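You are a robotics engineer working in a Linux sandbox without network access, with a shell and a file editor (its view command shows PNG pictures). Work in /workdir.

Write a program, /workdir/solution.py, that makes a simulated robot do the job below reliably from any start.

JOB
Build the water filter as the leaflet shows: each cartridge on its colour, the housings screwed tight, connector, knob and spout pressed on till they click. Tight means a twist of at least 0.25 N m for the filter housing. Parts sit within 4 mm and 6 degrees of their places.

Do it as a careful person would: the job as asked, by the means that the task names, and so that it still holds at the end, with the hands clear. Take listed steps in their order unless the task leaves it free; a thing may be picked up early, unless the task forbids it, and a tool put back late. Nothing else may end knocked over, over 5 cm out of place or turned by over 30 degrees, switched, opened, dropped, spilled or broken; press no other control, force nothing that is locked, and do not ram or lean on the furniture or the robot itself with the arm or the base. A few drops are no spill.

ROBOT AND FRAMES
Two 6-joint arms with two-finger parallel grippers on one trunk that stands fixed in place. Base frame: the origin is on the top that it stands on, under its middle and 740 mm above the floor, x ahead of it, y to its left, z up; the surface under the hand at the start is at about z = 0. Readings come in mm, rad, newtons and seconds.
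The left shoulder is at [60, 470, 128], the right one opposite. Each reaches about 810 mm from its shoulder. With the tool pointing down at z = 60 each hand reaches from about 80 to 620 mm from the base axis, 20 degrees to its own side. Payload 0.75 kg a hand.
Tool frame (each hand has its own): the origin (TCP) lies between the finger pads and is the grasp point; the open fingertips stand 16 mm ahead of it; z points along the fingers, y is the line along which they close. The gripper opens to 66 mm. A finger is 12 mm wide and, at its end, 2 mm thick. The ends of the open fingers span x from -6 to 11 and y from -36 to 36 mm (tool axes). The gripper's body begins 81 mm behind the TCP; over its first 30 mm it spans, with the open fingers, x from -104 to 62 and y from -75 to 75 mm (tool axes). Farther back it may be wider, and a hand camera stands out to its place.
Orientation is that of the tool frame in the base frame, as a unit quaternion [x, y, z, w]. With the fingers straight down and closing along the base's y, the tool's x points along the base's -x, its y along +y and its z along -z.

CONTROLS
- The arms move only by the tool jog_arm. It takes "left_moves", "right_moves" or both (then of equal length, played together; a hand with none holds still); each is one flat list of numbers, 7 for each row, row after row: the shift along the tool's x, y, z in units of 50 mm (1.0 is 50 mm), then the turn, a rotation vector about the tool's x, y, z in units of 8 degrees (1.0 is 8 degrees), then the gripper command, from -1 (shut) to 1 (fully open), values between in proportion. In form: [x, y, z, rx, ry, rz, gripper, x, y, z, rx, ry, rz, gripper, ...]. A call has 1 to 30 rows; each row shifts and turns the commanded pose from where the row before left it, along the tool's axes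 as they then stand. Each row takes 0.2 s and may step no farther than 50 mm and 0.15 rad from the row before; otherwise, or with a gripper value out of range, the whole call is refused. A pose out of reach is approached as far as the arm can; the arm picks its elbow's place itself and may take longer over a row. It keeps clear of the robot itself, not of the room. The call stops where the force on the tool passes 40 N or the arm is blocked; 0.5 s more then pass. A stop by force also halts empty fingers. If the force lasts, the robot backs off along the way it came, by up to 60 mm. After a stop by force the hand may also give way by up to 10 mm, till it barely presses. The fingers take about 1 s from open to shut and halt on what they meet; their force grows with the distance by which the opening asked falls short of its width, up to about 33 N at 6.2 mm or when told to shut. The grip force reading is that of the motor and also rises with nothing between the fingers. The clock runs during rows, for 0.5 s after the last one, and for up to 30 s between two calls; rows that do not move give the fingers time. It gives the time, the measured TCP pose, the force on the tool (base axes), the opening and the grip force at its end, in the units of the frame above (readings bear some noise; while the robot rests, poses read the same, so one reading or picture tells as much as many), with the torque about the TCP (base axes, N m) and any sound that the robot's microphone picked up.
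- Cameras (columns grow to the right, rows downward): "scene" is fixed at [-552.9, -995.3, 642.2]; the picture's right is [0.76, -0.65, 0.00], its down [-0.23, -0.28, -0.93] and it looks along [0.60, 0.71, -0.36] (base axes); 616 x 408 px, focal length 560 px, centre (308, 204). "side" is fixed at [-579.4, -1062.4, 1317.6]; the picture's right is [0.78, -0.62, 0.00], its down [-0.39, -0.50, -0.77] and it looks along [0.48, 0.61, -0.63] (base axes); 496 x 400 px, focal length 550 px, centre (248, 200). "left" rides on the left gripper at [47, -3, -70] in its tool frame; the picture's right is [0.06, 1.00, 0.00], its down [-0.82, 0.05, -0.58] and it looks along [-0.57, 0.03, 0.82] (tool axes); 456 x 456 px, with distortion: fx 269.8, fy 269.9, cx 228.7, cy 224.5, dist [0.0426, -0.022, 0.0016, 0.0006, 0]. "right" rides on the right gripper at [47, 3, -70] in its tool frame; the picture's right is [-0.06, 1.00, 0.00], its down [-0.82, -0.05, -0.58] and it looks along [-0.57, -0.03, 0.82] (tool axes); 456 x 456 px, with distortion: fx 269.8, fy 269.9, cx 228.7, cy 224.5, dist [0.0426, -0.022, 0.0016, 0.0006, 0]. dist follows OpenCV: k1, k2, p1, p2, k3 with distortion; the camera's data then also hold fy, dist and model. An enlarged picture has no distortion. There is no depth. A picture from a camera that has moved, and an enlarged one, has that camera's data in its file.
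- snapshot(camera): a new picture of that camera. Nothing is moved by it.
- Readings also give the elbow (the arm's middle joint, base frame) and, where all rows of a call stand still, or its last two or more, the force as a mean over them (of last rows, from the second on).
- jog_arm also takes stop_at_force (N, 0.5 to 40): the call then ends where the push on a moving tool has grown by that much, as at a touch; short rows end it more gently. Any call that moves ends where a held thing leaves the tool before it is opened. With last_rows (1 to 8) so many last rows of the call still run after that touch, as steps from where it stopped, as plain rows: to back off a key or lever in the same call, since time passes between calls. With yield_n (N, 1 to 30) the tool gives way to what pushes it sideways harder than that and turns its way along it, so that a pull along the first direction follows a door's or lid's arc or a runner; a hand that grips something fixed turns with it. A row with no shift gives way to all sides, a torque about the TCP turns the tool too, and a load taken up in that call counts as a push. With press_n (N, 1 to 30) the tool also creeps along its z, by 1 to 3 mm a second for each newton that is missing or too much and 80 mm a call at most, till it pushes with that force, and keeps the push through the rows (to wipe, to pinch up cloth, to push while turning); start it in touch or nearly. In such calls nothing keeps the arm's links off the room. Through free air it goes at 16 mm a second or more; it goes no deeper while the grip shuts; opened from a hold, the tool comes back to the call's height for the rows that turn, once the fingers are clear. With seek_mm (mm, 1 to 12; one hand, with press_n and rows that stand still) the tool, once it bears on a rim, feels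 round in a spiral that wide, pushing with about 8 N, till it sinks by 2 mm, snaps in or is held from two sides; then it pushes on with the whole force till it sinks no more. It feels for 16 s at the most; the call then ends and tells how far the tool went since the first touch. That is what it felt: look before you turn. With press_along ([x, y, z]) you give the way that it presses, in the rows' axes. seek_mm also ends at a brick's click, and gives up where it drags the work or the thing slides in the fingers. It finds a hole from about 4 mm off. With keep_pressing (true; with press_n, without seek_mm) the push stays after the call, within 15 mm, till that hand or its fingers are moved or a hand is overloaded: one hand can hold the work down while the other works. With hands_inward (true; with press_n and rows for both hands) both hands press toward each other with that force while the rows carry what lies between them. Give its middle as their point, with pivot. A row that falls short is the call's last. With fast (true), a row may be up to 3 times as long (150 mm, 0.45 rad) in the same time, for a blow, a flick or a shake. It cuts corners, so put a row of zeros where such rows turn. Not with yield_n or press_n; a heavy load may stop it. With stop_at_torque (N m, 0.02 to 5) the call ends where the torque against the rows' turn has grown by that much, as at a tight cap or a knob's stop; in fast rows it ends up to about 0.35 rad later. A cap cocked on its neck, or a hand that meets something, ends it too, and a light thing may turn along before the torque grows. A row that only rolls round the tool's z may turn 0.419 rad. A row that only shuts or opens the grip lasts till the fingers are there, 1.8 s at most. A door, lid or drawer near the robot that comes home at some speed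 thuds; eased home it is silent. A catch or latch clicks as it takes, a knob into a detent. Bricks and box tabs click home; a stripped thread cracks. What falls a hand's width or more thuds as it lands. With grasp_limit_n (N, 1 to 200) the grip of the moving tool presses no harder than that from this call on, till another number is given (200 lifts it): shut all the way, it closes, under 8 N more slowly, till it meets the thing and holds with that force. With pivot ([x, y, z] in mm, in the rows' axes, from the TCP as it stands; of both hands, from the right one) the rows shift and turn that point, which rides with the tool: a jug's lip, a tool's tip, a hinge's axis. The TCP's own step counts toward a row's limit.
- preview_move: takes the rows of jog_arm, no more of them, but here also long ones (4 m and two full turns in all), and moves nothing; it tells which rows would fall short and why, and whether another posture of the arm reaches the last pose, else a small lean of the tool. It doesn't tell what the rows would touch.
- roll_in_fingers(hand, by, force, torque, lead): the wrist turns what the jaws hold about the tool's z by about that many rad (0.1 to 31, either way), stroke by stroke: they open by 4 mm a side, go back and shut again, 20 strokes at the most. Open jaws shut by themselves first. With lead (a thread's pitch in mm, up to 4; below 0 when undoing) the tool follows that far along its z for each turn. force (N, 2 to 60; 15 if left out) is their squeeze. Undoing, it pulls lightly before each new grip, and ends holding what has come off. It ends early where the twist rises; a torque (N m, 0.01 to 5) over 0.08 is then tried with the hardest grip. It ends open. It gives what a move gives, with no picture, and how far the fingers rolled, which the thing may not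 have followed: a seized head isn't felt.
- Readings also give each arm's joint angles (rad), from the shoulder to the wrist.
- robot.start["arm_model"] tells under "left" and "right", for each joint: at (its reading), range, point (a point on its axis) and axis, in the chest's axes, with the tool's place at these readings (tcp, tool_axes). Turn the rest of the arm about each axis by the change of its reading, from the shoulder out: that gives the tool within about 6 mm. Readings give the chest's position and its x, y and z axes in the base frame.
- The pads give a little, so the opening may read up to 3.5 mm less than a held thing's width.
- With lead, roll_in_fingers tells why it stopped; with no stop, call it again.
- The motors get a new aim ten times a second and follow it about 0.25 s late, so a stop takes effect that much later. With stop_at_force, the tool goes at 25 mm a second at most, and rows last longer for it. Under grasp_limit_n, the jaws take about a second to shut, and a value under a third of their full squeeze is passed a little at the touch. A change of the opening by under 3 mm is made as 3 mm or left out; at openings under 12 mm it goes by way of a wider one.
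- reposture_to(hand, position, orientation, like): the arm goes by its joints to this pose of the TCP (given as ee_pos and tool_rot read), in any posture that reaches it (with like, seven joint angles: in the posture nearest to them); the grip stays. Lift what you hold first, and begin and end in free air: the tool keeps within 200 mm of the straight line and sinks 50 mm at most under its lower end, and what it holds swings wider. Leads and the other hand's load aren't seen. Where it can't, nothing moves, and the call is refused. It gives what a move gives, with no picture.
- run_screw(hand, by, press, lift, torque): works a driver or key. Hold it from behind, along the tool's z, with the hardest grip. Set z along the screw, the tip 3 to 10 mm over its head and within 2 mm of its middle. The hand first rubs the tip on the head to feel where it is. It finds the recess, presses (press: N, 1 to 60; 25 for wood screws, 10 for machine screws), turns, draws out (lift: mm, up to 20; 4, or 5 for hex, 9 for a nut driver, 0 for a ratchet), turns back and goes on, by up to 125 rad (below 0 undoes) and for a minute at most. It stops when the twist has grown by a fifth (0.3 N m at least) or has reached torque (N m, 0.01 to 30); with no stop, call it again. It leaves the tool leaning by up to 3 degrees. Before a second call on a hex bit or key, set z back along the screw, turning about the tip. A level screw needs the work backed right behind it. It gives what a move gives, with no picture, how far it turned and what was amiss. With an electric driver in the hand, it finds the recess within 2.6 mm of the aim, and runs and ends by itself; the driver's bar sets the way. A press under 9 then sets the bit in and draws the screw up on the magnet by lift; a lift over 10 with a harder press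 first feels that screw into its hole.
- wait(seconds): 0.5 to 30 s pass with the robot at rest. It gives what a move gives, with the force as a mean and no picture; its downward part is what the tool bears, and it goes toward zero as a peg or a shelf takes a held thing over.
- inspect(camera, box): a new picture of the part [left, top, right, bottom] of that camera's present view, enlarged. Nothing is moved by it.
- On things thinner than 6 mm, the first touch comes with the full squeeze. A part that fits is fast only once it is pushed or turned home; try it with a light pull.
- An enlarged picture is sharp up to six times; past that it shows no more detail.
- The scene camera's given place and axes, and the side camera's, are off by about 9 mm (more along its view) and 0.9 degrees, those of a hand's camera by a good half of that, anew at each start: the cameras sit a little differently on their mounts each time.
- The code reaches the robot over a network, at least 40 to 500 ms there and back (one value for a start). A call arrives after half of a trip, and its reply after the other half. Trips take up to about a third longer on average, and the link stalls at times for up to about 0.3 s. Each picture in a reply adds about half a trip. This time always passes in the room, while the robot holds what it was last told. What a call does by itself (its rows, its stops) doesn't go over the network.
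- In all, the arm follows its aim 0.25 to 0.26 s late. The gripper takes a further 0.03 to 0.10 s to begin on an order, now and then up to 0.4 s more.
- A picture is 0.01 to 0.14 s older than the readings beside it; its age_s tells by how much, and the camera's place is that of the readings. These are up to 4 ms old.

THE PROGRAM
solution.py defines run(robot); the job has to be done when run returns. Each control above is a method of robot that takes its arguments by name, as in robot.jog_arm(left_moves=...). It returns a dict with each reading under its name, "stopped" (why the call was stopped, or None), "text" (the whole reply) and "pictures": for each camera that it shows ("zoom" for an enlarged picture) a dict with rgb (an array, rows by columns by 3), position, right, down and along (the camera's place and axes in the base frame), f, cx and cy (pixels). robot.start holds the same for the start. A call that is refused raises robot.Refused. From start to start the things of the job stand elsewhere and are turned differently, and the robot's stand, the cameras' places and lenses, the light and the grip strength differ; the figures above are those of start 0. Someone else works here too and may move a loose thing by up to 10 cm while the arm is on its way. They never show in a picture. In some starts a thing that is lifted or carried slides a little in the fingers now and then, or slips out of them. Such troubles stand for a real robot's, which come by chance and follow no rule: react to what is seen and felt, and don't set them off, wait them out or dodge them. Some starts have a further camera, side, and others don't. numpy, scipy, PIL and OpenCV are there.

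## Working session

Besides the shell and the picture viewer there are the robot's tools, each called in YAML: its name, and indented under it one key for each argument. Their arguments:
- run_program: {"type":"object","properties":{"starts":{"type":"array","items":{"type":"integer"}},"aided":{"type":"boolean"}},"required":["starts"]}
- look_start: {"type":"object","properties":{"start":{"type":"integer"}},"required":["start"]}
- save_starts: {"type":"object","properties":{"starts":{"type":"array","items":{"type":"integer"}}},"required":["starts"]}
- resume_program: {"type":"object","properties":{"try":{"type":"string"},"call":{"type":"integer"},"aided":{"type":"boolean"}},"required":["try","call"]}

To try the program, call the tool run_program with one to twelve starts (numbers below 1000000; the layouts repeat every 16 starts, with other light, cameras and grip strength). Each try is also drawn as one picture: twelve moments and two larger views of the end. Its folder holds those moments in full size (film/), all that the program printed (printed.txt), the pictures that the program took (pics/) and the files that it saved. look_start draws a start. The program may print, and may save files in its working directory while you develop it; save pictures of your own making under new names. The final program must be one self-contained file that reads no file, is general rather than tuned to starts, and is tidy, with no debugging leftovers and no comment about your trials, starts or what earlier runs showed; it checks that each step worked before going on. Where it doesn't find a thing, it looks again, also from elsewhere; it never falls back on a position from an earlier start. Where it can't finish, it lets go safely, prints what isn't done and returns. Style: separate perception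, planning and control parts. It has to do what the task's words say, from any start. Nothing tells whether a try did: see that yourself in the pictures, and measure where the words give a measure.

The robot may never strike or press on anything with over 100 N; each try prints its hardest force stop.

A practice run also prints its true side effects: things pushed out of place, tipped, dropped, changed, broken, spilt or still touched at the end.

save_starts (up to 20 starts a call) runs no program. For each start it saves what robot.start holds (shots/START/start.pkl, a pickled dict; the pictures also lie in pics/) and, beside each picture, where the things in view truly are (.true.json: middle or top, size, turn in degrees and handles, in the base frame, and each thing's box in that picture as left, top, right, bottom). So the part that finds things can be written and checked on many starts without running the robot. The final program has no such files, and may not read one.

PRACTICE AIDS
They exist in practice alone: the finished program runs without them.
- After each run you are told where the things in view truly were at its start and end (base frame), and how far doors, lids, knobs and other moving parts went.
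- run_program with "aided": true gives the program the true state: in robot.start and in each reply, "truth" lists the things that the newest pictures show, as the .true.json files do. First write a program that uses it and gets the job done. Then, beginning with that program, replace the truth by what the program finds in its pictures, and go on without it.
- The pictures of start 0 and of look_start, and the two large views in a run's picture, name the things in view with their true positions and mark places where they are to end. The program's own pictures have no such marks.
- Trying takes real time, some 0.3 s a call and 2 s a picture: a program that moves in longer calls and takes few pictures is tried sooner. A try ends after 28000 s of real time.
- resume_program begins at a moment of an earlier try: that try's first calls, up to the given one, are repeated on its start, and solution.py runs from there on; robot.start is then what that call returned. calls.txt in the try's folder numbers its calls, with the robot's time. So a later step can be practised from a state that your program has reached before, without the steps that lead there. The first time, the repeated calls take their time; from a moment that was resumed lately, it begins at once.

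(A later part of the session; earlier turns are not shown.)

```bash
cd /workdir; cat src/h_arm_control.py src/i_workcell.py
```

```text
# ======================================================================
# Control: one arm
# ======================================================================

# The soft joints turn a push into a side force, which jams a part. So far (mm/N) the aim gives way to it.
GIVE = 0.25


class Arm:
    """Moves one arm, and keeps its latest readings and the posture that it was last told to take."""

    def __init__(self, robot, side):
        self.robot, self.side = robot, side
        self.mounts = [inverse(self.read_pose(robot.start)) @ picture_pose(self.fresh_picture())]
        self.linkage = Linkage(side, self.mounts[0])
        self.has_clicked = False
        self.take(robot.start)
        self.aim, self.aim_is_known = self.joints, False
        self.jaws = self.opening
        self.load = None

    def read_pose(self, reply):
        return pose(Rotation.from_quat(reply[f"{self.side}_tool_rot"]).as_matrix(), reply[f"{self.side}_ee_pos"])

    def take(self, reply):
        self.joints = self.linkage.solve(self.read_pose(reply))
        self.force = np.array(reply[f"{self.side}_wrist_force"])
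        self.opening = reply[f"{self.side}_gripper_width"]
        for sound in re.findall("snap|click|pop", str(reply.get("heard"))):
            self.has_clicked = sound != "pop"

    @property
    def tool(self):
        return self.linkage.true_tool(self.joints)

    @property
    def is_holding(self):
        return self.load is not None and self.opening > min(0.5 * self.load.grip.width, 5.0)

    def balls(self):
        """Balls around the hand and what it holds."""
        held = [surface_balls(placed(self.load.kind.hull, self.load.pose))] if self.load else []
        return np.vstack([hand_balls(self.opening), *held])

    def fresh_picture(self):
        return self.robot.snapshot(camera=self.side)["pictures"][self.side]

    def view(self, target=None, size=None):
        """A new picture; with a target, one that is enlarged to about that size (mm) around it."""
        return self.as_view(self.fresh_picture() if target is None else self.enlarged(target, size))

    def enlarged(self, target, size):
        x, y, depth = carry(inverse(self.tool @ self.linkage.camera_mount()), target)
        depth = max(depth, 30.0)
        half = np.clip(135 * size / depth, 45, 228)
        centre = np.clip(228 + 270 * np.array([x, y]) / depth, half, 456 - half)
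        box = [int(v) for v in (*(centre - half), *(centre + half))]
        return self.robot.inspect(camera=self.side, box=box)["pictures"]["zoom"]

    def as_view(self, picture):
        """The camera's place tells the posture. Each picture also helps to even out the noise in its mount."""
        camera, linkage = picture_pose(picture), self.linkage
        self.mounts.append(inverse(linkage.forward(self.joints)) @ camera)
        linkage.mount = median_pose(self.mounts)
        return View(picture, linkage, linkage.solve(camera @ inverse(linkage.mount)), self.opening)

    def play(self, postures, **options):
        """Run through the postures, a row each."""
        poses = self.linkage.forward(np.vstack([self.aim, postures]))
        steps = inverse(poses[:-1]) @ poses[1:]
        rows = np.c_[steps[:, :3, 3] / 50, turn_vector(steps[:, :3, :3]) / (8 * DEG),
                     np.full(len(steps), min(2 * self.jaws / FULL_OPENING - 1, 1.0))].round(7)
        for first in range(0, len(rows), 30):
            try:
                reply = self.robot.jog_arm(**{f"{self.side}_moves": rows[first:first + 30].ravel().tolist()}, **options)
            except self.robot.Refused as refusal:
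                raise Trouble(f"the {self.side} arm refused a move: {refusal}")
            self.take(reply)
            self.aim = postures[first:first + 30][-1]
            hindrance = reply["stopped"] or next((key for key in reply if "out of reach" in key), None)
            if hindrance:
                self.aim, self.aim_is_known = self.joints, False
                raise Trouble(f"the {self.side} arm stopped: {hindrance}")
            if self.load and not self.is_holding:
                raise Trouble(f"the {self.load.kind.name} slipped out of the fingers")

    def renew_aim(self, joints):
        """Go to a posture by an absolute command, after which the aim is known again."""
        tool = self.linkage.forward(joints)
        like = np.insert(joints * JOINT_SIGNS[self.side], 2, 0.0)
        try:
            self.take(self.robot.reposture_to(hand=self.side, position=tool[:3, 3].tolist(), like=like.tolist(),
                                              orientation=Rotation.from_matrix(tool[:3, :3]).as_quat().tolist()))
            self.aim, self.aim_is_known = joints, True
        except self.robot.Refused:
            self.aim = self.joints

    def follow(self, waypoints):
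        """Travel through free air and come to rest."""
        postures = between(self.linkage, [self.aim, *waypoints], 42, 0.135)
        self.play(np.vstack([postures, postures[-1]]))
        strayed = difference(self.linkage.forward(self.joints), self.linkage.forward(self.aim))
        if not self.aim_is_known or np.linalg.norm(strayed[:3]) > 22 or np.abs(self.joints - self.aim).max() > 0.3:
            self.renew_aim(self.aim)

    def roll(self, to, pace, **options):
        """Turn the last joint alone, to that angle."""
        postures = np.tile(self.aim, (int(abs(to - self.aim[5]) / pace) + 1, 1))
        postures[:, 5] = np.linspace(self.aim[5], to, len(postures) + 1)[1:]
        self.play(postures, **options)

    def twist(self, to, pace, torque):
        """Roll to that angle; True if the torque against it ends the roll first."""
        try:
            self.roll(to, pace, stop_at_torque=torque)
        except Trouble as trouble:
            if "torque grew" not in str(trouble):
                raise
            return True
        return False

    def set_jaws(self, opening):
        self.jaws = opening
        self.play(self.aim[None])

    def nudge(self, point, way, rotation=(0, 0, 0)):
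        """Shift the aim, and turn it about the point (tool frame)."""
        aimed = self.linkage.true_tool(self.aim)
        axes = turn(rotation) @ aimed[:3, :3]
        target = pose(axes, carry(aimed, point) + way - axes @ point)
        change = self.linkage.readings_for(target) - self.linkage.readings_for(aimed)
        if not np.abs(change).max() < 0.7:
            raise OutOfReach("the arm is at the end of its reach")
        self.play(between(self.linkage, [self.aim, self.aim + change], 42, 0.135))


class Stroke:
    """Leads a point of the tool along a straight line to its goal, step by step, and feels what it meets.

    Friction in the joints reads as force and makes the tool trail its aim, so each step corrects the
    last, and the force counts from what it was in free motion.
    """

    def __init__(self, arm, along, goal, point):
        self.arm, self.along, self.goal, self.point = arm, along, goal, np.asarray(point, float)
        self.free_forces, self.free_lag = [], np.zeros(6)

    @property
    def error(self):
        return carry(self.goal, self.point) - carry(self.arm.tool, self.point)

    @property
    def left(self):
        return self.error @ self.along

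    @property
    def aside(self):
        return self.error - self.left * self.along

    @property
    def force(self):
        return self.arm.force - (np.median(self.free_forces[-5:], 0) if len(self.free_forces) > 1 else -14 * self.along)

    @property
    def push(self):
        return -self.force @ self.along

    def step(self, advance, is_guided=False):
        """Go on and correct the course. A part that is guided by its seat gives way to that instead."""
        aside, twist = self.aside, difference(self.goal, self.arm.tool)[3:]
        off, angle, left = np.linalg.norm(aside), np.linalg.norm(twist), self.left
        sideways = unit(aside) * (0.4 * max(off - 1.2, 0) if is_guided else 0.8 * off)
        turning = unit(twist) * min(0.7 * angle, 0.1) * (angle > (1.5 if is_guided else 0.5) * DEG)
        if is_guided and self.push > 3:
            side_force = self.force + self.push * self.along
            sideways = sideways + GIVE * side_force
            advance *= np.interp(np.linalg.norm(side_force), (2, 4), (0.7, 0.15))
        self.arm.nudge(self.point, sideways + advance * self.along, turning)
        if left - self.left > max(0.65 * advance, 0.8) and self.push < 4:
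            self.free_forces.append(self.arm.force)
            self.free_lag = self.arm.aim - self.arm.joints

    def run_to(self, end, pace, limit=12.0, within=np.inf, is_guided=False):
        """Go on till `end` mm are left and the point is so near its line. False if the push passes the limit first."""
        patience = 6
        for _ in range(70):
            remaining = self.left - end
            if self.push > limit:
                return False
            if remaining < 0.7 and (np.linalg.norm(self.aside) < within or not patience):
                return True
            patience -= remaining < 0.7
            self.step(np.clip(0.55 * remaining, 1.5, pace) * (remaining >= 0.7), is_guided)
        raise Trouble("the arm doesn't follow its aim")

    def press(self, limit):
        """Push on until there is a click that holds without the push, or the push passes the limit."""
        for _ in range(70):
            if self.arm.has_clicked:
                self.relax(1)
            if self.arm.has_clicked or self.push > limit or self.left < -8:
                return
            self.step(2.0, is_guided=True)

    def relax(self, back=0.0):
        """Take the push off, and draw the aim back by so much more."""
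        eased = self.arm.linkage.true_tool(self.arm.joints + self.free_lag)
        self.arm.play(between(self.arm.linkage, [self.arm.aim, self.arm.linkage.readings_for(
            shift(*-back * self.along) @ eased)], 42, 0.135))

    def leave(self, pace):
        """Go to a goal in free air, gently at first. False if something holds the tool back."""
        whole = self.left
        for _ in range(20):
            if self.left < 4 or self.push > 18:
                break
            try:
                self.step(min(self.left, pace + 0.8 * max(whole - self.left, 0)))
            except OutOfReach:
                return self.left < whole / 2
        return self.left < 4

    def back_out(self, distance):
        """Return along the line till so much is left."""
        return Stroke(self.arm, -self.along, shift(*-distance * self.along) @ self.goal, self.point).leave(7)


def withdraw(arm, distance):
    """Draw the open hand back along its fingers."""
    Stroke(arm, -arm.tool[:3, 2], arm.tool @ shift(z=-distance), PADS).leave(8)


# ======================================================================
# Control: both arms, and looking about
# ======================================================================


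class Workcell:
    """Moves one arm at a time clear of everything, and keeps the scene up to date."""

    def __init__(self, robot):
        self.arms = [Arm(robot, side) for side in SHOULDERS]
        self.linkages = [arm.linkage for arm in self.arms]
        self.scene = Scene()
        self.parked = set()

    def arm_of(self, linkage):
        return self.arms[self.linkages.index(linkage)]

    def other(self, arm):
        return self.arms[1 - self.arms.index(arm)]

    def nearest_arms(self, place):
        return sorted(self.arms, key=lambda arm: np.linalg.norm(place - arm.linkage.shoulder))

    def travel(self, arm, joints):
        if np.isnan(joints).any():
            raise OutOfReach("the place is out of reach")
        other = self.other(arm)
        obstacles = self.scene.obstacles() + arm_hull(other.linkage, other.joints)
        arm.follow(plan_route(arm.linkage, arm.joints, joints, arm.balls(), obstacles)[1:])

    def park(self, arm):
        if arm not in self.parked:
            self.travel(arm, parking_posture(arm.linkage))
            self.parked.add(arm)

    def go(self, arm, joints):
        if not self.other(arm).load:
            self.park(self.other(arm))
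        self.parked.discard(arm)
        self.travel(arm, joints)

    def views_from(self, arm, postures, target=None, size=None):
        """Views from those of the postures that the arm can get to."""
        for posture in postures:
            try:
                self.go(arm, posture)
            except Trouble:
                if arm.load and not arm.is_holding:
                    raise
            else:
                yield arm.view(target, size)

    def views_around(self, target, count, size=None, distances=(280, 350), elevations=(50, 65, 80)):
        """Views of a place from several sides, by the arm that holds a part or else the nearest that can."""
        for arm in [arm for arm in self.arms if arm.load] or self.nearest_arms(target):
            postures = looking_postures(arm.linkage, target[None], distances, elevations, count, arm.balls(),
                                        self.scene.obstacles(), self.scene.hulls())
            if len(postures):
                return list(self.views_from(arm, postures, target if size else None, size))
        return []

    def witness_views(self, holder, points):
        """Views of points near a hand that holds a part, by the other hand, which then gets out of the way again."""
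        arm, scene = self.other(holder), self.scene
        hull = arm_hull(holder.linkage, holder.joints)
        hiding, held = scene.hulls() + hull, Thing(holder.load.kind, holder.tool @ holder.load.pose)
        scene.things.append(held)
        try:
            postures = looking_postures(arm.linkage, points, (340, 420, 500), (20, 35, 50), 2, arm.balls(),
                                        scene.obstacles() + hull, hiding)
            views = list(self.views_from(arm, postures, points.mean(0), 1.3 * np.ptp(points[:, 2]) + 40))
            self.park(arm)
        finally:
            scene.things.remove(held)
        return views

    def survey(self):
        """Look over the table, calibrate the arms, and find the job's things."""
        scene = self.scene
        views = [arm.view() for arm in self.arms]
        for arm in self.arms:
            self.park(arm)
        for arm in self.arms:
            views += self.views_from(arm, survey_postures(arm.linkage))
        views += self.calibrate(views)
        for view in views:
            view.locate()
        scene.explore(views)
        if any(scene.missing(kind) > 0 for kinds in SEARCH_ORDER for kind in kinds):
            views = list(self.sweep())
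            scene.explore(views)
        for holder in scene.of_kind(HOLDER):
            scene.seek([SPOUT], self.views_around(holder.middle + 70 * UP, 3, 260, (300, 350), (45, 55, 70)))
        scene.fence_off()

    def calibrate(self, views):
        """Find the base, and calibrate both arms on it. Gives the views that this took."""
        calibration, more = Calibration(self.linkages), []
        calibration.begin(views[::-1])
        for arm in self.arms[::-1]:
            for distances in ((290, 360, 450), (320, 400)):
                target = carry(calibration.base, SLAB_TOP * UP)
                for view in self.views_from(arm, calibration_postures(arm.linkage, target, distances, self.scene.obstacles())):
                    calibration.use(view)
                    more.append(view)
                if len(calibration.sightings[arm.linkage]) >= 7:
                    break
            if len(calibration.sightings[arm.linkage]) < 4:
                raise Trouble(f"the {arm.side} hand doesn't see the base well enough")
            arm.linkage.calibrated = True
        self.scene.base.pose = calibration.base
        self.scene.things.append(self.scene.base)
        return more

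    def sweep(self):
        """Views of the whole table, piece by piece."""
        for row, y in enumerate(np.linspace(-420, 560, 6)):
            for x in (170, 430)[::1 - 2 * (row % 2)]:
                yield from self.views_around(np.array([x, y, 20.0]), 1, distances=(330, 400), elevations=(65, 80))

    def search(self, kind, near):
        """Look for a missing part around the place, if there is one, and then all over the table. Gives it, if found."""
        scene, known = self.scene, list(self.scene.things)
        if near is not None:
            scene.seek([kind], self.views_around(np.r_[near[:2], 20.0], 3), near[:2] + [[-190], [190]])
        if scene.things == known:
            scene.seek([kind], list(self.sweep()))
        return next((thing for thing in scene.things if thing not in known), None)

    def find_base(self):
        """Look for the base from farther off."""
        base = self.scene.base
        for view in self.views_around(carry(base.pose, SLAB_TOP * UP), 3, distances=(360, 430)):
            load = next((arm.load for arm in self.arms if arm.load), None)
            if refind_base(self.scene, view, load):
                return
        raise Trouble("the base isn't to be seen")
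```

```bash
cd /workdir; cat src/f_tracking.py src/f_scene.py; ls runs | tail -14
```

```text
# ======================================================================
# Perception: following things from close by
# ======================================================================

FAR_OFF, NEARBY, CLOSE = (20, 14, 10, 7, 4, 2, 1.5), (10, 7, 4, 2, 1.5), (5, 3, 2, 1.5, 1)


@dataclass(eq=False)
class Load:
    """A part in the fingers, with its pose in the tool's frame."""
    kind: Kind
    grip: Grip
    pose: np.ndarray
    was_pushed: bool = False


def aligned(kind, frame, like):
    """The pose of a round thing, turned about its own axis to be most like the other."""
    if not kind.is_round:
        return frame
    r = frame[:3, :3].T @ like[:3, :3]
    return frame @ about(2, np.arctan2(r[1, 0] - r[0, 1], r[0, 0] + r[1, 1]))


def local_slack(kind, frame, shift_mm):
    """How far a resting thing may seem from the pose to an arm that sees it from a new posture."""
    upright_and_round = kind.is_round and abs(frame[2, 2]) > 0.9
    tilt = 2.0 if kind is SPOUT else 0.6
    return slack((shift_mm, shift_mm, min(shift_mm, 2.5)), (tilt, tilt, 0.01 if upright_and_round else shift_mm),
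                 pivot=frame[:3, :3] @ kind.middle)


def end_for_end(kind, frame):
    return frame @ shift(*kind.middle) @ about(0, np.pi) @ shift(*-kind.middle)


def track(scene, thing, view, is_close):
    """Update the thing's pose from a view of it; False if it isn't about where it was."""
    kind, others = thing.kind, scene.shapes(thing)

    def fit_from(start, shift_mm, reaches):
        return judge(kind, [view], start, local_slack(kind, start, shift_mm), others, reaches)

    near = fit_from(thing.pose, 2, CLOSE) if is_close else fit_from(thing.pose, 7, FAR_OFF)
    if kind in (HOUSING, CONNECTOR):
        turned = fit_from(end_for_end(kind, near.pose), 4, NEARBY)
        near = turned if turned.merit > near.merit + 0.03 and turned.score > near.score else near
    # Edges that are found where they were expected tell enough, even where shadows spoil the colours.
    fits = [replace(near, likeness=max(near.likeness, 0.4))]
    if not is_close and kind is not SPOUT:
        fits += [fit_from(guess, 7, NEARBY) for rest in kind.rests for guess in guesses(
            kind, rest, [view], thing.middle[:2] + [[-35], [35]], scene.hulls(thing, *scene.of_kind(BOARD)), 1)]
    best = max(fits, key=lambda fit: fit.merit + 0.03 * (fit is fits[0]))
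    if best.merit < 0.8 * LEAST_MERIT[kind] or best.score < 0.3:
        return False
    thing.pose = aligned(kind, best.pose, thing.pose)
    return True


def fit_seat(scene, view, seat, others, reaches):
    """Fit the base to a view of one of its seats."""
    base = scene.base
    prior = slack(2, 0.4, pivot=seat - base.pose[:3, 3]) + keep_depth(view, seat, base.pose, 0.2)
    return judge(base.kind, [view], base.pose, prior, others, reaches)


def fit_slid_base(scene, view, seat, others):
    """Fit the base to a view of one of its seats, after it has been pushed a little way over the table."""
    base = scene.base
    prior = slack((8, 8, 0.3), (0.2, 0.2, 2), pivot=seat - base.pose[:3, 3])
    starts = [base.pose] + [shift(*way) @ base.pose for way in circle(7, 0, 6)]
    return max((judge(base.kind, [view], start, prior, others, NEARBY) for start in starts), key=lambda fit: fit.merit)


def around_base(scene, tool, load):
    """All that may hide the base or lie behind it."""
    return scene.shapes(scene.base) + (placed(load.kind.shape, tool @ load.pose) if load else [])


def track_base(scene, view, load, seat=None):
    """Update the base's pose from a view past the load, or a close one of a seat; False if it isn't about where it was."""
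    base, others = scene.base, around_base(scene, view.tool, load)
    if seat is not None:
        fit = fit_seat(scene, view, seat, others, CLOSE)
        if fit.score < 0.4:
            fit = fit_slid_base(scene, view, seat, others)
    else:
        level = flat(*base.pose[:2, 3], heading(base.pose))
        fit = max((judge(base.kind, [view], level, slack((8, 8, 3), (0.7, 0.7, 2)), others, reaches)
                   for reaches in (FAR_OFF, NEARBY)), key=lambda fit: fit.score)
    if fit.score < (0.5 if seat is None else 0.4) or fit.score < 0.65 and fit.likeness < 0.3:
        return False
    base.pose = fit.pose
    return True


def refind_base(scene, view, load):
    """Update the pose of a base that may have been moved; False if the view doesn't show it."""
    base, others = scene.base, around_base(scene, view.tool, load)
    starts = [flat(*base.pose[:2, 3], heading(base.pose))] + guesses(
        BASE, BASE.rests[0], [view], base.pose[:2, 3] + [[-130], [130]], FURNITURE, 3)
    best = max((judge(base.kind, [view], start, slack((15, 15, 3), (0.7, 0.7, 6)), others, FAR_OFF) for start in starts),
               key=lambda fit: fit.merit)
    if best.score < 0.55 or best.likeness < 0.35:
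        return False
    base.pose = best.pose
    return True


def fit_load(scene, views, tool, load, scale, reaches, angle=0, slide=0, twist=0, more=0):
    """Fit a held part, starting from where it is if it has swung about the fingers' closing line, slid and twisted."""
    pads = carry(load.grip.tool, PADS)
    middle = carry(load.pose, pads)
    guess = tool @ shift(*middle) @ about(1, angle * DEG) @ shift(*-middle) @ load.pose @ flat(0, 0, twist * DEG, slide)
    turns = np.array([4, 5, 3] if load.kind is RING else [1.5, 5, 1.5 if load.kind.is_round else 4])
    prior = slack(scale * np.array([3, 1.5, 3]), scale * turns, tool[:3, :3], guess[:3, :3] @ (pads - slide * UP))
    return fit_shape(views, load.kind.shape, guess, prior + more, scene.shapes(), reaches)


def track_load(scene, view, load):
    """Update how the part sits in the fingers from a view of the hand that holds it.

    Its distance from the camera is hard to see, and is kept unless the part is seen to have moved.
    """
    fit_from = functools.partial(fit_load, scene, [view], view.tool, load)
    pads, held = carry(load.grip.tool, PADS), view.tool @ load.pose
    best = kept = fit_from(0.3, CLOSE, more=keep_depth(view, held[:3, 3], held, 0.08))

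    def rating(fit):
        return fit.score * min(fit.count / max(kept.count, 1), 1)

    moved = np.linalg.norm(carry(kept.pose, pads) - carry(held, pads))
    if load.was_pushed or kept.score < 0.5 or moved > 1.5 or angle_between(kept.pose[:3, 2], held[:3, 2]) > 3 * DEG:
        fits = [fit_from(1, NEARBY, slide=slide) for slide in np.arange(0, 0.18 * load.kind.size, 5.0)]
        free = max(fits + [fit_from(1.5, FAR_OFF, angle) for angle in (0, -12, 12, -25, 25)], key=rating)
        best = free if rating(free) > rating(kept) + 0.08 else kept
    if best.score < 0.38:
        return False
    load.pose = inverse(view.tool) @ best.pose
    return True


def witness_load(scene, views, tool, load, seat):
    """Update how the part sits in the fingers from views of the other hand, which are lined up on the seat."""
    for view in views:
        view.clear &= covered(view, placed(hand_hull(load.grip.width), tool)) == 0
        fit = fit_seat(scene, view, seat, around_base(scene, tool, load), NEARBY)
        if fit.score > 0.45:
            view.move(scene.base.pose @ inverse(fit.pose))
    trial = replace(load)
    for change, amounts in (("angle", (0, -3, 3, -6, 6, -10, 10, -15, 15, -21, 21)), ("twist", (0, -5, 5, -11, 11, -18, 18)),
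                            ("slide", (0, -5, 5, 10, 15))):
        fits = [fit_load(scene, views, tool, trial, 1, NEARBY, **{change: amount}) for amount in amounts]
        best = max(fits, key=lambda fit: fit.score + 0.02 * (fit is fits[0]))
        trial.pose = inverse(tool) @ best.pose
    if best.score < 0.45 or best.count < 50:
        return False
    load.pose = trial.pose
    return True


def seated_pose(scene, step, views, height):
    """Where the step's part is, in the frame of its seat at that height; None if it isn't about there."""
    seat, kind = scene.base.pose @ step.pose(height), step.kind
    starts = [np.eye(4), shift(z=step.mouth - height)]
    if kind is RING:
        askew = [shift(z=8) @ about(1, -16 * DEG), shift(-7, 0, 12) @ about(1, -25 * DEG)]
        starts += [about(2, angle) @ frame @ about(2, -angle) for frame in askew for angle in np.arange(6) * 60 * DEG]
    fits = [judge(kind, views, seat @ start, slack((2, 2, 4), (4, 4, 0.01 if kind.is_round else 6), seat[:3, :3]),
                  scene.shapes(), NEARBY) for start in starts]
    best = max(fits, key=lambda fit: fit.merit + 0.03 * (fit is fits[0]))
    return inverse(seat) @ best.pose if best.score > 0.47 and best.likeness > 0.25 else None


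def is_seated(offset):
    if offset is None:
        return False
    return np.hypot(*offset[:2, 3]) < 3.5 and -6 < offset[2, 3] < 3.2 and angle_between(offset[:3, 2], UP) < 5 * DEG


def hangs_on_collar(offset):
    return offset is not None and np.hypot(*offset[:2, 3]) < 8


# ======================================================================
# Perception: what stands where
# ======================================================================

# Kinds that look alike are sought together. The plainest come first, and hide from the later ones.
SEARCH_ORDER = [[RING], [BOARD], [HOLDER], list(CARTRIDGES.values()), [HOUSING], [CONNECTOR], [KNOB]]
LEAST_MERIT = {RING: 0.18, BOARD: 0.2, HOLDER: 0.2, HOUSING: 0.16, CONNECTOR: 0.18, KNOB: 0.38, SPOUT: 0.2,
               BASE: 0.3, **{kind: 0.4 for kind in CARTRIDGES.values()}}
WALL = block([715, -1200, 0], [900, 1200, 1200], WHITE)
AROUND_POLE = tube(54, 0, 150, BLACK)


@dataclass(eq=False)
class Thing:
    kind: Kind
    pose: np.ndarray

    @property
    def shape(self):
        return placed(self.kind.shape, self.pose)

    @property
    def hull(self):
        return placed(self.kind.hull, self.pose)

    @property
    def middle(self):
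        return carry(self.pose, self.kind.middle)


def unexplored(low, high):
    """Room for whatever may stand on the table between these values of y."""
    return [block([-60, low, 0], [760, high, 175], BLACK), block([440, low, 0], [760, high, 280], BLACK)]


class Scene:
    """The things on the table. Mounted parts count as part of the base."""

    def __init__(self):
        self.base = Thing(BASE, None)
        self.things = []
        self.mounted = {}
        self.fences = unexplored(-1000, 1000)

    def of_kind(self, kind):
        return [thing for thing in self.things if thing.kind is kind]

    def missing(self, kind):
        count = len(self.of_kind(kind)) + sum(step.kind is kind for step in self.mounted)
        return (3 if kind in (RING, HOUSING) else 1) - count

    def shapes(self, *without):
        return FURNITURE + [s for thing in self.things if thing not in without for s in thing.shape]

    def hulls(self, *without):
        return FURNITURE + [s for thing in self.things if thing not in without for s in thing.hull]

    def obstacles(self, *without):
        return self.hulls(*without) + self.fences + [WALL, AROUND_POLE]

    def mount(self, step, height):
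        """Note that the step's part sits at that height on the base, or with None that it doesn't."""
        self.mounted.pop(step, None)
        if height is not None:
            self.mounted[step] = Thing(step.kind, step.pose(height))
        parts = self.mounted.values()
        self.base.kind = replace(BASE, shape=BASE.shape + [s for part in parts for s in part.shape],
                                 hull=BASE.hull + [s for part in parts for s in part.hull])

    def accept(self, found):
        """Add those of the (kind, fit) pairs that are clear enough, still missing and not inside another thing."""
        old, new = self.hulls(), []
        for kind, fit in sorted(found, key=lambda pair: -pair[1].merit):
            points = carry(fit.pose, surface_points(kind.hull))
            has_room = distance_to(old, points).min() > -4 and distance_to(new, points).min() > 5
            has_room &= all(np.linalg.norm(other.middle - points.mean(0)) > 18 for other in self.of_kind(kind))
            if fit.merit > LEAST_MERIT[kind] and self.missing(kind) > 0 and has_room:
                self.things.append(Thing(kind, fit.pose))
                new += self.things[-1].hull
        return bool(new)

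    def seek(self, kinds, views, region=WHOLE_TABLE):
        if SPOUT in kinds and self.missing(SPOUT) > 0:
            self.seek_spout_in_holder(views)
        while any(self.missing(kind) > 0 for kind in kinds):
            carriers = self.of_kind(BOARD) if RING in kinds else self.of_kind(RING) if BOARD in kinds else []
            found = [(kind, fit) for kind in kinds if self.missing(kind) > 0 for fit in
                     candidates(kind, views, self.shapes(), self.hulls(*carriers), region)]
            if not self.accept(found):
                break

    def seek_spout_in_holder(self, views):
        for holder in self.of_kind(HOLDER):
            places = [holder.pose @ about(2, side) @ SPOUT_IN_HOLDER for side in (0, np.pi)]
            fits = []
            for place, yaw in itertools.product(places, np.arange(0, 360, 15) * DEG):
                guess = place @ about(2, yaw) @ about(1, 2 * DEG)
                best_views = views_of(SPOUT, guess, views, self.shapes(), 4)
                fits.append(fit_shape(best_views, SPOUT.shape, guess, slack(2, (2, 2, 10)), self.shapes(), (5, 3, 1.5)))
            best = max(fits, key=lambda fit: fit.score)
            if best.score > 0.4:
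                self.things.append(Thing(SPOUT, best.pose))

    def seek_leaflet(self, views):
        fits = [judge(LEAFLET, views_of(LEAFLET, guess, views, [], 6), guess, slack((25, 25, 1), (0.5, 0.5, 4)),
                      self.shapes(), (20, 14, 10, 7, 4, 2)) for guess in
                guesses(LEAFLET_FOOT, LEAFLET_FOOT.rests[0], views, np.array([[380, -450], [650, 450]]), self.hulls(), 4)]
        best = max(fits, key=lambda fit: fit.merit, default=Fit(None))
        if best.score > 0.5:
            self.things.append(Thing(LEAFLET, best.pose))

    def explore(self, views):
        """Find what is still missing, but for the spout, which takes a closer look."""
        if not self.of_kind(LEAFLET):
            self.seek_leaflet(views)
        for kinds in SEARCH_ORDER:
            self.seek(kinds, views)

    def fence_off(self):
        """Keep the arms off the table to both sides of the job's things."""
        ys = [thing.middle[1] for thing in self.things]
        right, left = min(min(ys), -250), max(max(ys), 400)
        self.fences = [block([170, -1000, 0], [760, right - 100, 32], BLACK), block([-60, left + 100, 0], [760, 1000, 32], BLACK),
                       *placed(unexplored(-1000, right - 230), shift(230)), *unexplored(left + 230, 1000)]
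        if not self.of_kind(LEAFLET):
            self.fences.append(block([500, -250, 0], [760, 400, 270], PAPER))
054_start76
054_start77
055_start72
055_start73
055_start78
055_start79
055_start82
055_start88
055_start89
055_start90
055_start91
055_start92
055_start94
055_start95
```

```bash
cd /workdir; grep -a '^!' runs/055_start88/trace.txt | cut -c1-220 | tail -90; cat dev/log.py
```

```text
! surveyed 484s missing [] base [270.2 -39.4] -90
! STEP 0 call 69 t 176 real 484
!  plan sealing ring at [313. 231.] L slope 90 cost 6.4   
!   picked w5.1 grip 33.3
!   enter True left -2.2 push -3 call 117
!   seated #35 True 0.85 vs 0.86 [ 0.5 -0.5 -2.1] [-0.7  0.3  0. ] TRUE [275. -16.  37.] y73 t0 z[34.0, 39.0]
! STEP 1 call 124 t 241 real 559
!  plan sealing ring at [403. 227.] L slope 90 cost 6.5   
!   picked w5.1 grip 32.9
!   enter True left -0.7 push -1 call 170
!   seated #40 False 0.36 vs 0.72 [ 0.6 -1.4  9.9] [22.4  9.6  0.6] TRUE [272.  69.  48.] y142 t23 z[29.0, 66.0]
!   seated #40 False 0.38 vs 0.69 [ 0.6 -1.7 10.8] [22.3  9.5  0.6] TRUE [272.  69.  48.] y142 t23 z[29.0, 66.0]
!   seated #44 False 0.36 vs 0.73 [ 1.3 -2.5  9.7] [21.6  8.7  2.9] TRUE [271.  68.  48.] y143 t24 z[29.0, 67.0]
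!   seated #44 False 0.25 vs 0.71 [ 1.  -2.7 11.2] [22.6  9.7  0.6] TRUE [271.  68.  48.] y143 t24 z[29.0, 67.0]
!   seated #48 False 0.35 vs 0.74 [ 1.4 -2.5  9.7] [21.5  9.   2.9] TRUE [271.  68.  48.] y143 t24 z[29.0, 67.0]
!   seated #48 False 0.25 vs 0.71 [ 1.1 -2.6 11.1] [22.5  9.8  0.6] TRUE [271.  68.  48.] y143 t24 z[29.0, 67.0]
!   seated #52 False 0.35 vs 0.73 [ 1.4 -2.5  9.6] [21.5  9.3 -2.7] TRUE [271.  68.  48.] y143 t24 z[29.0, 67.0]
!   seated #52 False 0.25 vs 0.71 [ 1.2 -2.6 11. ] [22.1  9.9  0.4] TRUE [271.  68.  48.] y143 t24 z[29.0, 67.0]
!  plan sealing ring at [267.  64.] L slope 90 cost 12.9   
!   picked w5.1 grip 32.9
!   enter True left -0.8 push 1 call 340
!   seated #58 True 0.78 vs 0.78 [-0.6  0.8 -1.8] [-0.8  0.8 -0. ] TRUE [275.  70.  37.] y-142 t0 z[34.0, 39.0]
! STEP 2 call 348 t 437 real 757
!  plan sealing ring at [493. 224.] L slope 75 cost 7.7   
!   picked w5.1 grip 33.2
!   enter True left 0.7 push 2 call 391
!   seated #63 True 0.77 vs 0.77 [ 0.5  0.7 -1.3] [-0.3  0.2  0. ] TRUE [ 276. -100.   37.] y-79 t0 z[34.0, 39.0]
! STEP 3 call 398 t 482 real 805
!  plan carbon cartridge at [333. 335.] L slope 75 cost 0.5   
!   picked w34.7 grip 32.6
!   enter True left -0.5 push 10 call 451
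!   seated #68 True 0.75 vs 0.13 [ 0.2  0.6 -1. ] [ 0.2  0.  -0. ] TRUE [275. -15.  82.] y-42 t0 z[34.0, 129.0]
! STEP 4 call 460 t 535 real 856
!  plan sediment cartridge at [365.  20.] L slope 90 cost 0.5   
!   picked w34.7 grip 33.0
!   enter True left -1.6 push 9 call 517
!   seated #73 True 0.57 vs 0.29 [-0.4 -0.9 -0.2] [-0.4  0.2 -0. ] TRUE [274.  70.  82.] y-3 t0 z[34.0, 129.0]
! STEP 5 call 525 t 592 real 915
!  plan mineral cartridge at [457.  31.] R slope 60 cost 0.8   
!   picked w34.7 grip 33.3
!   enter True left -1.7 push 9 call 577
!   seated #78 True 0.72 vs 0.20 [-1.9  1.  -0.8] [ 0.3  0.6 -0. ] TRUE [ 276. -100.   82.] y81 t0 z[34.0, 129.0]
! STEP 6 call 585 t 649 real 972
!  plan filter housing at [ 424. -217.] R slope 30 cost 0.8 f  
!   picked w53.8 grip 33.2
!   enter True left -2.0 push 7 call 646
!   seated #83 True 0.40 vs 0.40 [-0.3  0.8 -2.3] [-0.2 -0.   0. ] TRUE [275. -15.  99.] y-164 t0 z[48.0, 150.0]
!   STOPPED jog_arm stopped in row 19 (right hand): the torque grew by the amount asked; the commanded pose is now the measured one call 693
! STEP 7 call 700 t 786 real 1128
!  plan filter housing at [422. -78.] L slope 20 cost 3.9 f  
!   picked w53.8 grip 32.6
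!   enter True left -1.1 push 9 call 760
!   seated #89 True 0.23 vs 0.23 [ 0.5 -0.3 -0.6] [ 0.7 -0.   0. ] TRUE [273.  68.  99.] y28 t0 z[48.0, 150.0]
!   STOPPED jog_arm stopped in row 19 (left hand): the torque grew by the amount asked; the commanded pose is now the measured one call 808
! STEP 8 call 816 t 929 real 1369
!  plan filter housing at [ 222. -436.] R slope 50 cost 3.6 f  
!    track #92 False 0.27/-0.16/138 0.20/-0.10/247 d[0. 0. 0.] r[0. 0. 0.] at [ 225.  -437.2   26.6] TRUE [ 230. -432.   28.] y90 t90 z[0.0, 56.0]
! TROUBLE filter housing: it can't be made out from close by call 830
!  plan filter housing at [ 221. -436.] R slope 50 cost 3.6 f  
!    track #97 False 0.31/-0.09/141 0.18/-0.08/250 d[0. 0. 0.] r[0. 0. 0.] at [ 225.1 -437.3   26.4] TRUE [ 230. -432.   28.] y90 t90 z[0.0, 56.0]
! TROUBLE filter housing: it can't be made out from close by call 853
!  plan filter housing at [ 222. -435.] R slope 50 cost 3.7 f  
!    track #111 False 0.22/-0.11/131 0.20/-0.10/245 d[0. 0. 0.] r[0. 0. 0.] at [ 225.  -437.2   26.5] TRUE [ 230. -432.   28.] y90 t90 z[0.0, 56.0]
! TROUBLE filter housing: it can't be made out from close by call 894
!  plan filter housing at [ 221. -436.] R slope 50 cost 3.7 f  
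!    track #116 False 0.22/-0.14/137 0.19/-0.09/244 d[0. 0. 0.] r[0. 0. 0.] at [ 225.1 -437.3   26.6] TRUE [ 230. -432.   28.] y90 t90 z[0.0, 56.0]
! TROUBLE filter housing: it can't be made out from close by call 916
!  plan filter housing at [ 222. -435.] R slope 50 cost 3.8 f  
!    track #130 False 0.24/-0.14/137 0.19/-0.10/246 d[0. 0. 0.] r[0. 0. 0.] at [ 225.4 -437.4   26.6] TRUE [ 230. -432.   28.] y90 t90 z[0.0, 56.0]
! TROUBLE filter housing: it can't be made out from close by call 956
!  plan filter housing at [ 221. -436.] R slope 50 cost 3.8 f  
!    track #135 False 0.25/-0.12/137 0.21/-0.10/247 d[0. 0. 0.] r[0. 0. 0.] at [ 225.3 -437.6   26.9] TRUE [ 230. -432.   28.] y90 t90 z[0.0, 56.0]
! TROUBLE filter housing: it can't be made out from close by call 978
!  plan filter housing at [ 222. -435.] R slope 50 cost 3.7 f  
!    track #149 False 0.22/-0.10/134 0.19/-0.11/244 d[0. 0. 0.] r[0. 0. 0.] at [ 225.2 -437.4   26.4] TRUE [ 230. -432.   28.] y90 t90 z[0.0, 56.0]
! TROUBLE filter housing: it can't be made out from close by call 1018
!  plan filter housing at [ 221. -436.] R slope 50 cost 3.7 f  
!    track #154 False 0.24/-0.11/130 0.19/-0.11/244 d[0. 0. 0.] r[0. 0. 0.] at [ 225.2 -437.5   26.7] TRUE [ 230. -432.   28.] y90 t90 z[0.0, 56.0]
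! TROUBLE filter housing: it can't be made out from close by call 1040
!  plan filter housing at [ 222. -436.] R slope 50 cost 3.7 f  
!    track #168 False 0.23/-0.10/133 0.19/-0.08/248 d[0. 0. 0.] r[0. 0. 0.] at [ 223.8 -437.4   26.2] TRUE [ 230. -432.   28.] y90 t90 z[0.0, 56.0]
! TROUBLE filter housing: it can't be made out from close by call 1080
!  plan filter housing at [ 221. -436.] R slope 50 cost 3.8 f  
!    track #172 False 0.31/-0.14/94 0.21/-0.10/156 0.15/0.12/117 0.13/0.05/130 d[0. 0. 0.] r[0. 0. 0.] at [ 221.1 -435.6   27.7] TRUE [ 230. -432.   28.] y90 t90 z[0.0, 56.0]
! TROUBLE filter housing: it has gone from its place call 1091
! GIVEN UP the filter housing didn't get into its place


# ---------------- practice only: logging, checkpoints
import pickle, time, base64, traceback
np.set_printoptions(precision=1, suppress=True, linewidth=250)
T0 = time.time()
DEV = dict(calls=0, truth={}, trace=open('trace.txt', 'w'), views=[], last=None, pics=0, t=0)
import builtins
OUT = builtins.print
def note(*a): OUT(*a, file=DEV['trace'], flush=True)
def say(*a): note('!', *a)
def print(*a): say('TROUBLE', *a, 'call', DEV['calls']); OUT(str(a[0])[:70])
class Counting:
    def __init__(s, r): s.r = r; s.start = r.start; s.Refused = r.Refused
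    def __getattr__(s, name):
        f = getattr(s.r, name)
        def call(**kw):
            DEV['calls'] += 1
            try: rep = f(**kw)
            except s.r.Refused as e: say('REFUSED', name, str(e)[:200]); raise
            DEV['t'] = rep.get('t', DEV['t']); DEV['last'] = rep
            if rep.get('pictures'): DEV['truth'] = rep.get('truth') or []; DEV['pics'] += 1
            if rep.get('stopped'): say('  STOPPED', name, rep['stopped'], 'call', DEV['calls'])
            if rep.get('heard'): say('  HEARD', rep['heard'], 'call', DEV['calls'])
            if name == 'roll_in_fingers': say('  rolled', rep.get('fingers rolled'), rep.get('strokes'))
            return rep
        return call
def truth_near(name, p):
    t = [x for x in DEV['truth'] if x['name'] == name]
    return min(t, key=lambda x: np.linalg.norm(np.array(x['centre']) - p)) if t else None
def tstr(name, p):
    t = truth_near(name, p)
    return '' if not t else 'TRUE %s y%.0f t%s z%s' % (np.array(t['centre']), t['yaw'], t['tilt'], t['foot_top_z'])
_as_view = Arm.as_view
def as_view(self, p):
    v = _as_view(self, p); v.number = len(DEV['views']); note('   view #%d vs reading %s' % (v.number, np.round(inverse(self.tool)[:3, :3] @ difference(v.tool, self.tool)[:3], 2).tolist()))
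    DEV['views'].append(dict(side=self.side, pic={k: (cv2.imencode('.png', np.ascontiguousarray(p[k]))[1] if k == 'rgb' else p[k]) for k in p}, joints=v.joints, opening=v.opening, call=DEV['calls'], truth=DEV['truth']))
    return v
Arm.as_view = as_view
def scene_state(S):
    return dict(things=[(t.kind.name, t.pose.copy()) for t in S.things], mounted=[(STEPS.index(k), t.pose[2, 3]) for k, t in S.mounted.items()],
                fences=[(s.frame, s.half) for s in S.fences])
def load_state(l): return l and (l.kind.name, l.grip.tool, l.grip.width, l.pose.copy())
def fitstr(): return ' '.join('%.2f/%.2f/%d' % (f.score, f.likeness, f.count) for f in DEV['fits'][:7])
def wrap_tracker(name):
    fn = globals()[name]
    def w(scene, *a):
        DEV['fits'] = []
        view = a[1] if name == 'track' else a[0]
        obj = a[0] if name == 'track' else a[1] if name == 'track_load' else scene.base
        before = obj.pose.copy()
        DEV['views'][view.number].setdefault('uses', []).append((name, scene_state(scene), scene.things.index(obj) if name == 'track' else load_state(a[1]), a[2] if len(a) > 2 else None))
        r = fn(scene, *a)
        d = difference(obj.pose, before)
        p = view.tool @ obj.pose if name == 'track_load' else obj.pose
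        mid = carry(p, obj.kind.middle if 'base' not in name else [0, 0, 29])
        (note if r else say)('   %s #%d %s %s d%s r%s at %s %s' % (name, view.number, r, fitstr(), d[:3], d[3:] / DEG, mid, tstr(obj.kind.name, mid)))
        return r
    globals()[name] = w
for _n in ('track', 'track_base', 'track_load', 'refind_base'): wrap_tracker(_n)
_witness_load = witness_load
def witness_load(scene, views, tool, load, seat):
    DEV['fits'] = []; before = tool @ load.pose
    DEV['views'][views[0].number]['witness'] = ([v.number for v in views], scene_state(scene), tool, load_state(load), seat)
    r = _witness_load(scene, views, tool, load, seat); p = tool @ load.pose; d = difference(p, before); mid = carry(p, load.kind.middle)
    say('  witness %s %s base %s best %.2f/%d d%s r%s yaw %.1f base yaw %.1f tilt %.1f %s' % ([v.number for v in views], r, ' '.join('%.2f/%d' % (f.score, f.count) for f in DEV['fits'][:len(views)]),
        max(f.score for f in DEV['fits'][-5:]), DEV['fits'][-5].count, d[:3], d[3:] / DEG, wrap(heading(p) + np.pi / 2) / DEG, heading(scene.base.pose) / DEG, angle_between(p[:3, 2], UP) / DEG, tstr(load.kind.name, mid)))
    return r
_seated_pose = seated_pose
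def seated_pose(scene, step, views, height):
    if not views: return _seated_pose(scene, step, views, height)
    DEV['views'][views[0].number].setdefault('uses', []).append(('seated', scene_state(scene), STEPS.index(step), height)); DEV['fits'] = []
    o = _seated_pose(scene, step, views, height); p = carry(scene.base.pose @ step.pose(height), step.kind.middle)
    m = [f.merit for f in DEV['fits']]
    say('  seated #%d %s %.2f vs %.2f' % (views[0].number, is_seated(o), m[0], max(m[1:])), *(() if o is None else (o[:3, 3], turn_vector(o[:3, :3]) / DEG)), tstr(step.kind.name, p))
    return o
_fit_shape = fit_shape
def fit_shape(*a, **k):
    f = _fit_shape(*a, **k); DEV.setdefault('fits', []).append(f); return f
_roll = Arm.roll
def roll(self, to, pace, **k):
    try: _roll(self, to, pace, **k)
    finally: note('      %d roll to %.2f pace %.2f q6 %.2f twist %.2f f%s at %s w%.1f' % (DEV['calls'], to, pace, self.joints[5], -np.array(DEV['last'][self.side + '_wrist_torque']) @ self.tool[:3, 2], self.force, self.tool[:3, 3], self.opening))
Arm.roll = roll
_step = Stroke.step
def step_(self, advance, is_guided=False):
    try: _step(self, advance, is_guided)
    finally:
        a = self.arm; f = a.force; lat = self.force + self.along * self.push
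        lag = (carry(a.linkage.true_tool(a.aim), self.point) - carry(a.tool, self.point)) @ self.along
        note('      %d adv%.1f left%.1f off%.1f tw%.1f push%.0f(%.0f) lag%.1f lat%.0f w%.1f' % (DEV['calls'], advance, self.left, np.linalg.norm(self.aside), np.linalg.norm(difference(self.goal, a.tool)[3:]) / DEG, self.push, -f @ self.along, lag, np.linalg.norm(lat), a.opening))
Stroke.step = step_
def wrap_method(cls, name):
    fn = getattr(cls, name)
    def w(self, *a, **k):
        note('  >', name, DEV['calls'])
        r = fn(self, *a, **k)
        if name == 'pick': say('  picked w%.1f grip %.1f' % (self.arm.opening, DEV['last'][self.arm.side + '_gripper_force']))
        if name == 'enter': say('  enter', r, 'left %.1f push %.0f' % (a[1].left, a[1].push), 'call', DEV['calls'])
        return r
    setattr(cls, name, w)
for _n in ('approach', 'pass_on', 'pick', 'hover', 'let_go', 'press_ring', 'set_down', 'insert', 'enter', 'tighten', 'recover'): wrap_method(Job, _n)
_plan_step = plan_step
def plan_step(linkages, scene, step, things, failures):
    tr = _plan_step(linkages, scene, step, things, failures)
    if not np.isfinite(tr.cost): say(' plan NONE', [t.middle for t in things]); return tr
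    say(' plan %s at %s %s slope %.0f cost %.1f' % (step.kind.name, tr.thing.middle[:2].round(), 'LR'[linkages.index(tr.linkage)], np.degrees(np.arcsin(-tr.grip.tool[2, 2])), tr.cost),
        'f' * int(tr.grip.tool[2, 0] > .01), 'PASS' * len(tr.passes), '' if tr.table_pose is None else 'STAGE %s up %.0f' % (tr.table_pose[:3, 3], tr.table_pose[2, 2]))
    return tr
KINDS = {k.name: k for k in [BASE, RING, BOARD, HOLDER, HOUSING, CONNECTOR, KNOB, SPOUT, LEAFLET, *CARTRIDGES.values()]}
def save(job, index):
    c = job.cell
    st = dict(index=index, calls=DEV['calls'], scene=scene_state(c.scene), arm=c.arms.index(job.arm), parked=[a in c.parked for a in c.arms],
              arms=[dict(errors=a.linkage.errors, mount=a.linkage.mount, aim=a.aim, known=a.aim_is_known, jaws=a.jaws) for a in c.arms])
    pickle.dump(st, open('ck%02d.pkl' % index, 'wb'))
def restore(job, st):
    c = job.cell; S = c.scene
    for a, d, p in zip(c.arms, st['arms'], st['parked']):
        a.linkage.errors, a.linkage.mount, a.linkage.calibrated = d['errors'], d['mount'], True
        a.aim, a.aim_is_known, a.jaws = d['aim'], d['known'], d['jaws']; a.mounts = [d['mount']] * 30
        if p: c.parked.add(a)
    for n, p in st['scene']['things']:
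        if n == BASE.name: S.base.pose = p; S.things.append(S.base)
        else: S.things.append(Thing(KINDS[n], p))
    for k, (n, p) in enumerate(st['scene']['mounted']): S.mount(STEPS[k], p[2, 3]) if isinstance(n, str) else S.mount(STEPS[n], p)
    S.fences = [Solid(f, h, BLACK) for f, h in st['scene']['fences']]
    job.arm = c.arms[st['arm']]; DEV['calls'] += st['calls']
def dev_run(robot, checkpoint=None, steps=None):
    robot = Counting(robot); job = None
    try:
        if checkpoint: robot.start = robot.wait(seconds=0.5)
        job = Job(robot); first = 0
        if checkpoint:
            st = pickle.loads(base64.b64decode(checkpoint)); restore(job, st); first = st['index']
        else:
            job.cell.survey(); S = job.scene
            say('surveyed %.0fs' % (time.time() - T0), 'missing', [k.name for k in KINDS.values() if k is not BASE and S.missing(k) > 0], 'base', S.base.pose[:2, 3], round(heading(S.base.pose) / DEG))
        for i in (steps if steps is not None else range(first, len(STEPS))):
            save(job, i); say('STEP %d call %d t %.0f real %.0f' % (i, DEV['calls'], DEV['t'], time.time() - T0))
            job.do(STEPS[i])
        save(job, i + 1); say('END call %d t %.0f real %.0f' % (DEV['calls'], DEV['t'], time.time() - T0))
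        OUT('DONE', 'calls', DEV['calls'], 'real %.0f' % (time.time() - T0))
    except Trouble as e:
        say('GIVEN UP', e); OUT('GIVEN UP', e, 'call', DEV['calls'])
    except Exception:
        say('call', DEV['calls'], traceback.format_exc()); OUT(traceback.format_exc()[-300:])
    try: job.finish()
    except Exception: say('call', DEV['calls'], traceback.format_exc()); OUT(traceback.format_exc()[-300:])
    if job: pickle.dump(dict(views=DEV['views'], arms={a.side: (a.linkage.errors, a.linkage.mount) for a in job.cell.arms}), open('views.pkl', 'wb'))
```

```bash
cd /workdir/dev; cat replay.py; python3 replay.py 055_start88 91 92 97 172 171 170
```

```text
exec(open('/workdir/dev/common.py').read())
def load_run(name):
    d=glob.glob(f'/workdir/runs/{name}*')[0]; D=pickle.load(open(d+'/views.pkl','rb')); K={}
    for side,(e,m) in D['arms'].items():
        K[side]=Linkage(side,m); K[side].errors=e; K[side].calibrated=True
    return D['views'],K
def mkview(r,K):
    p=dict(r['pic']); p['rgb']=cv2.imdecode(p['rgb'],1); return View(p,K[r['side']],r['joints'],r['opening'])
def mkscene(st):
    S=Scene()
    for n,p in st['things']:
        if n==BASE.name: S.base.pose=p.copy(); S.things.append(S.base)
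        else: S.things.append(Thing(KINDS[n],p.copy()))
    for k,(n,p) in enumerate(st['mounted']): S.mount(STEPS[k],p[2,3]) if isinstance(n,str) else S.mount(STEPS[n],p)
    S.fences=[Solid(f,h,BLACK) for f,h in st['fences']]
    return S
def mkload(l): return l and Load(KINDS[l[0]],Grip(l[1],l[2],0),l[3].copy())
def replay(r,K,verbose=True):
    v=mkview(r,K); im=v.rgb.copy(); im[~v.clear]=im[~v.clear]//2+np.uint8([0,0,50]); out=[]
    for name,st,a,b in r.get('uses',[]):
        S=mkscene(st)
        if name=='track': t=S.things[a]; ok=track(S,t,v,b); draw(v,t.kind.shape,t.pose,S.shapes(t),im=im)
        elif name=='seated':
            step=STEPS[a]; o=seated_pose(S,step,[v],b); ok=is_seated(o); draw(v,step.kind.shape,S.base.pose@step.pose(b)@(np.eye(4) if o is None else o),S.shapes(),im=im)
        else:
            l=mkload(a); held=placed(l.kind.shape,v.tool@l.pose) if l else []
            if name=='track_load': ok=track_load(S,v,l); draw(v,l.kind.shape,v.tool@l.pose,S.shapes(),im=im)
            else:
                ok=track_base(S,v,l,(carry(S.base.pose,(*OUTLET,60)) if b is True else None) if isinstance(b,bool) else b) if name=='track_base' else refind_base(S,v,l); draw(v,S.base.kind.shape,S.base.pose,S.shapes(S.base)+held,im=im)
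        out.append((name,ok))
    if verbose: print(out)
    return im
if __name__=='__main__' and sys.argv[0].endswith('replay.py'):
    R,K=load_run(sys.argv[1]); ims=[]
    for n in map(int,sys.argv[2:]):
        im=cv2.resize(replay(R[n],K),(456,456)); cv2.putText(im,'#%d'%n,(4,18),0,.6,(255,255,0),2); ims.append(im)
    grid(ims,min(3,len(ims)) if len(ims)!=4 else 2)
[('track', False)]
[('track', False)]
[('track', False)]
[('track', False)]
[]
[]
```

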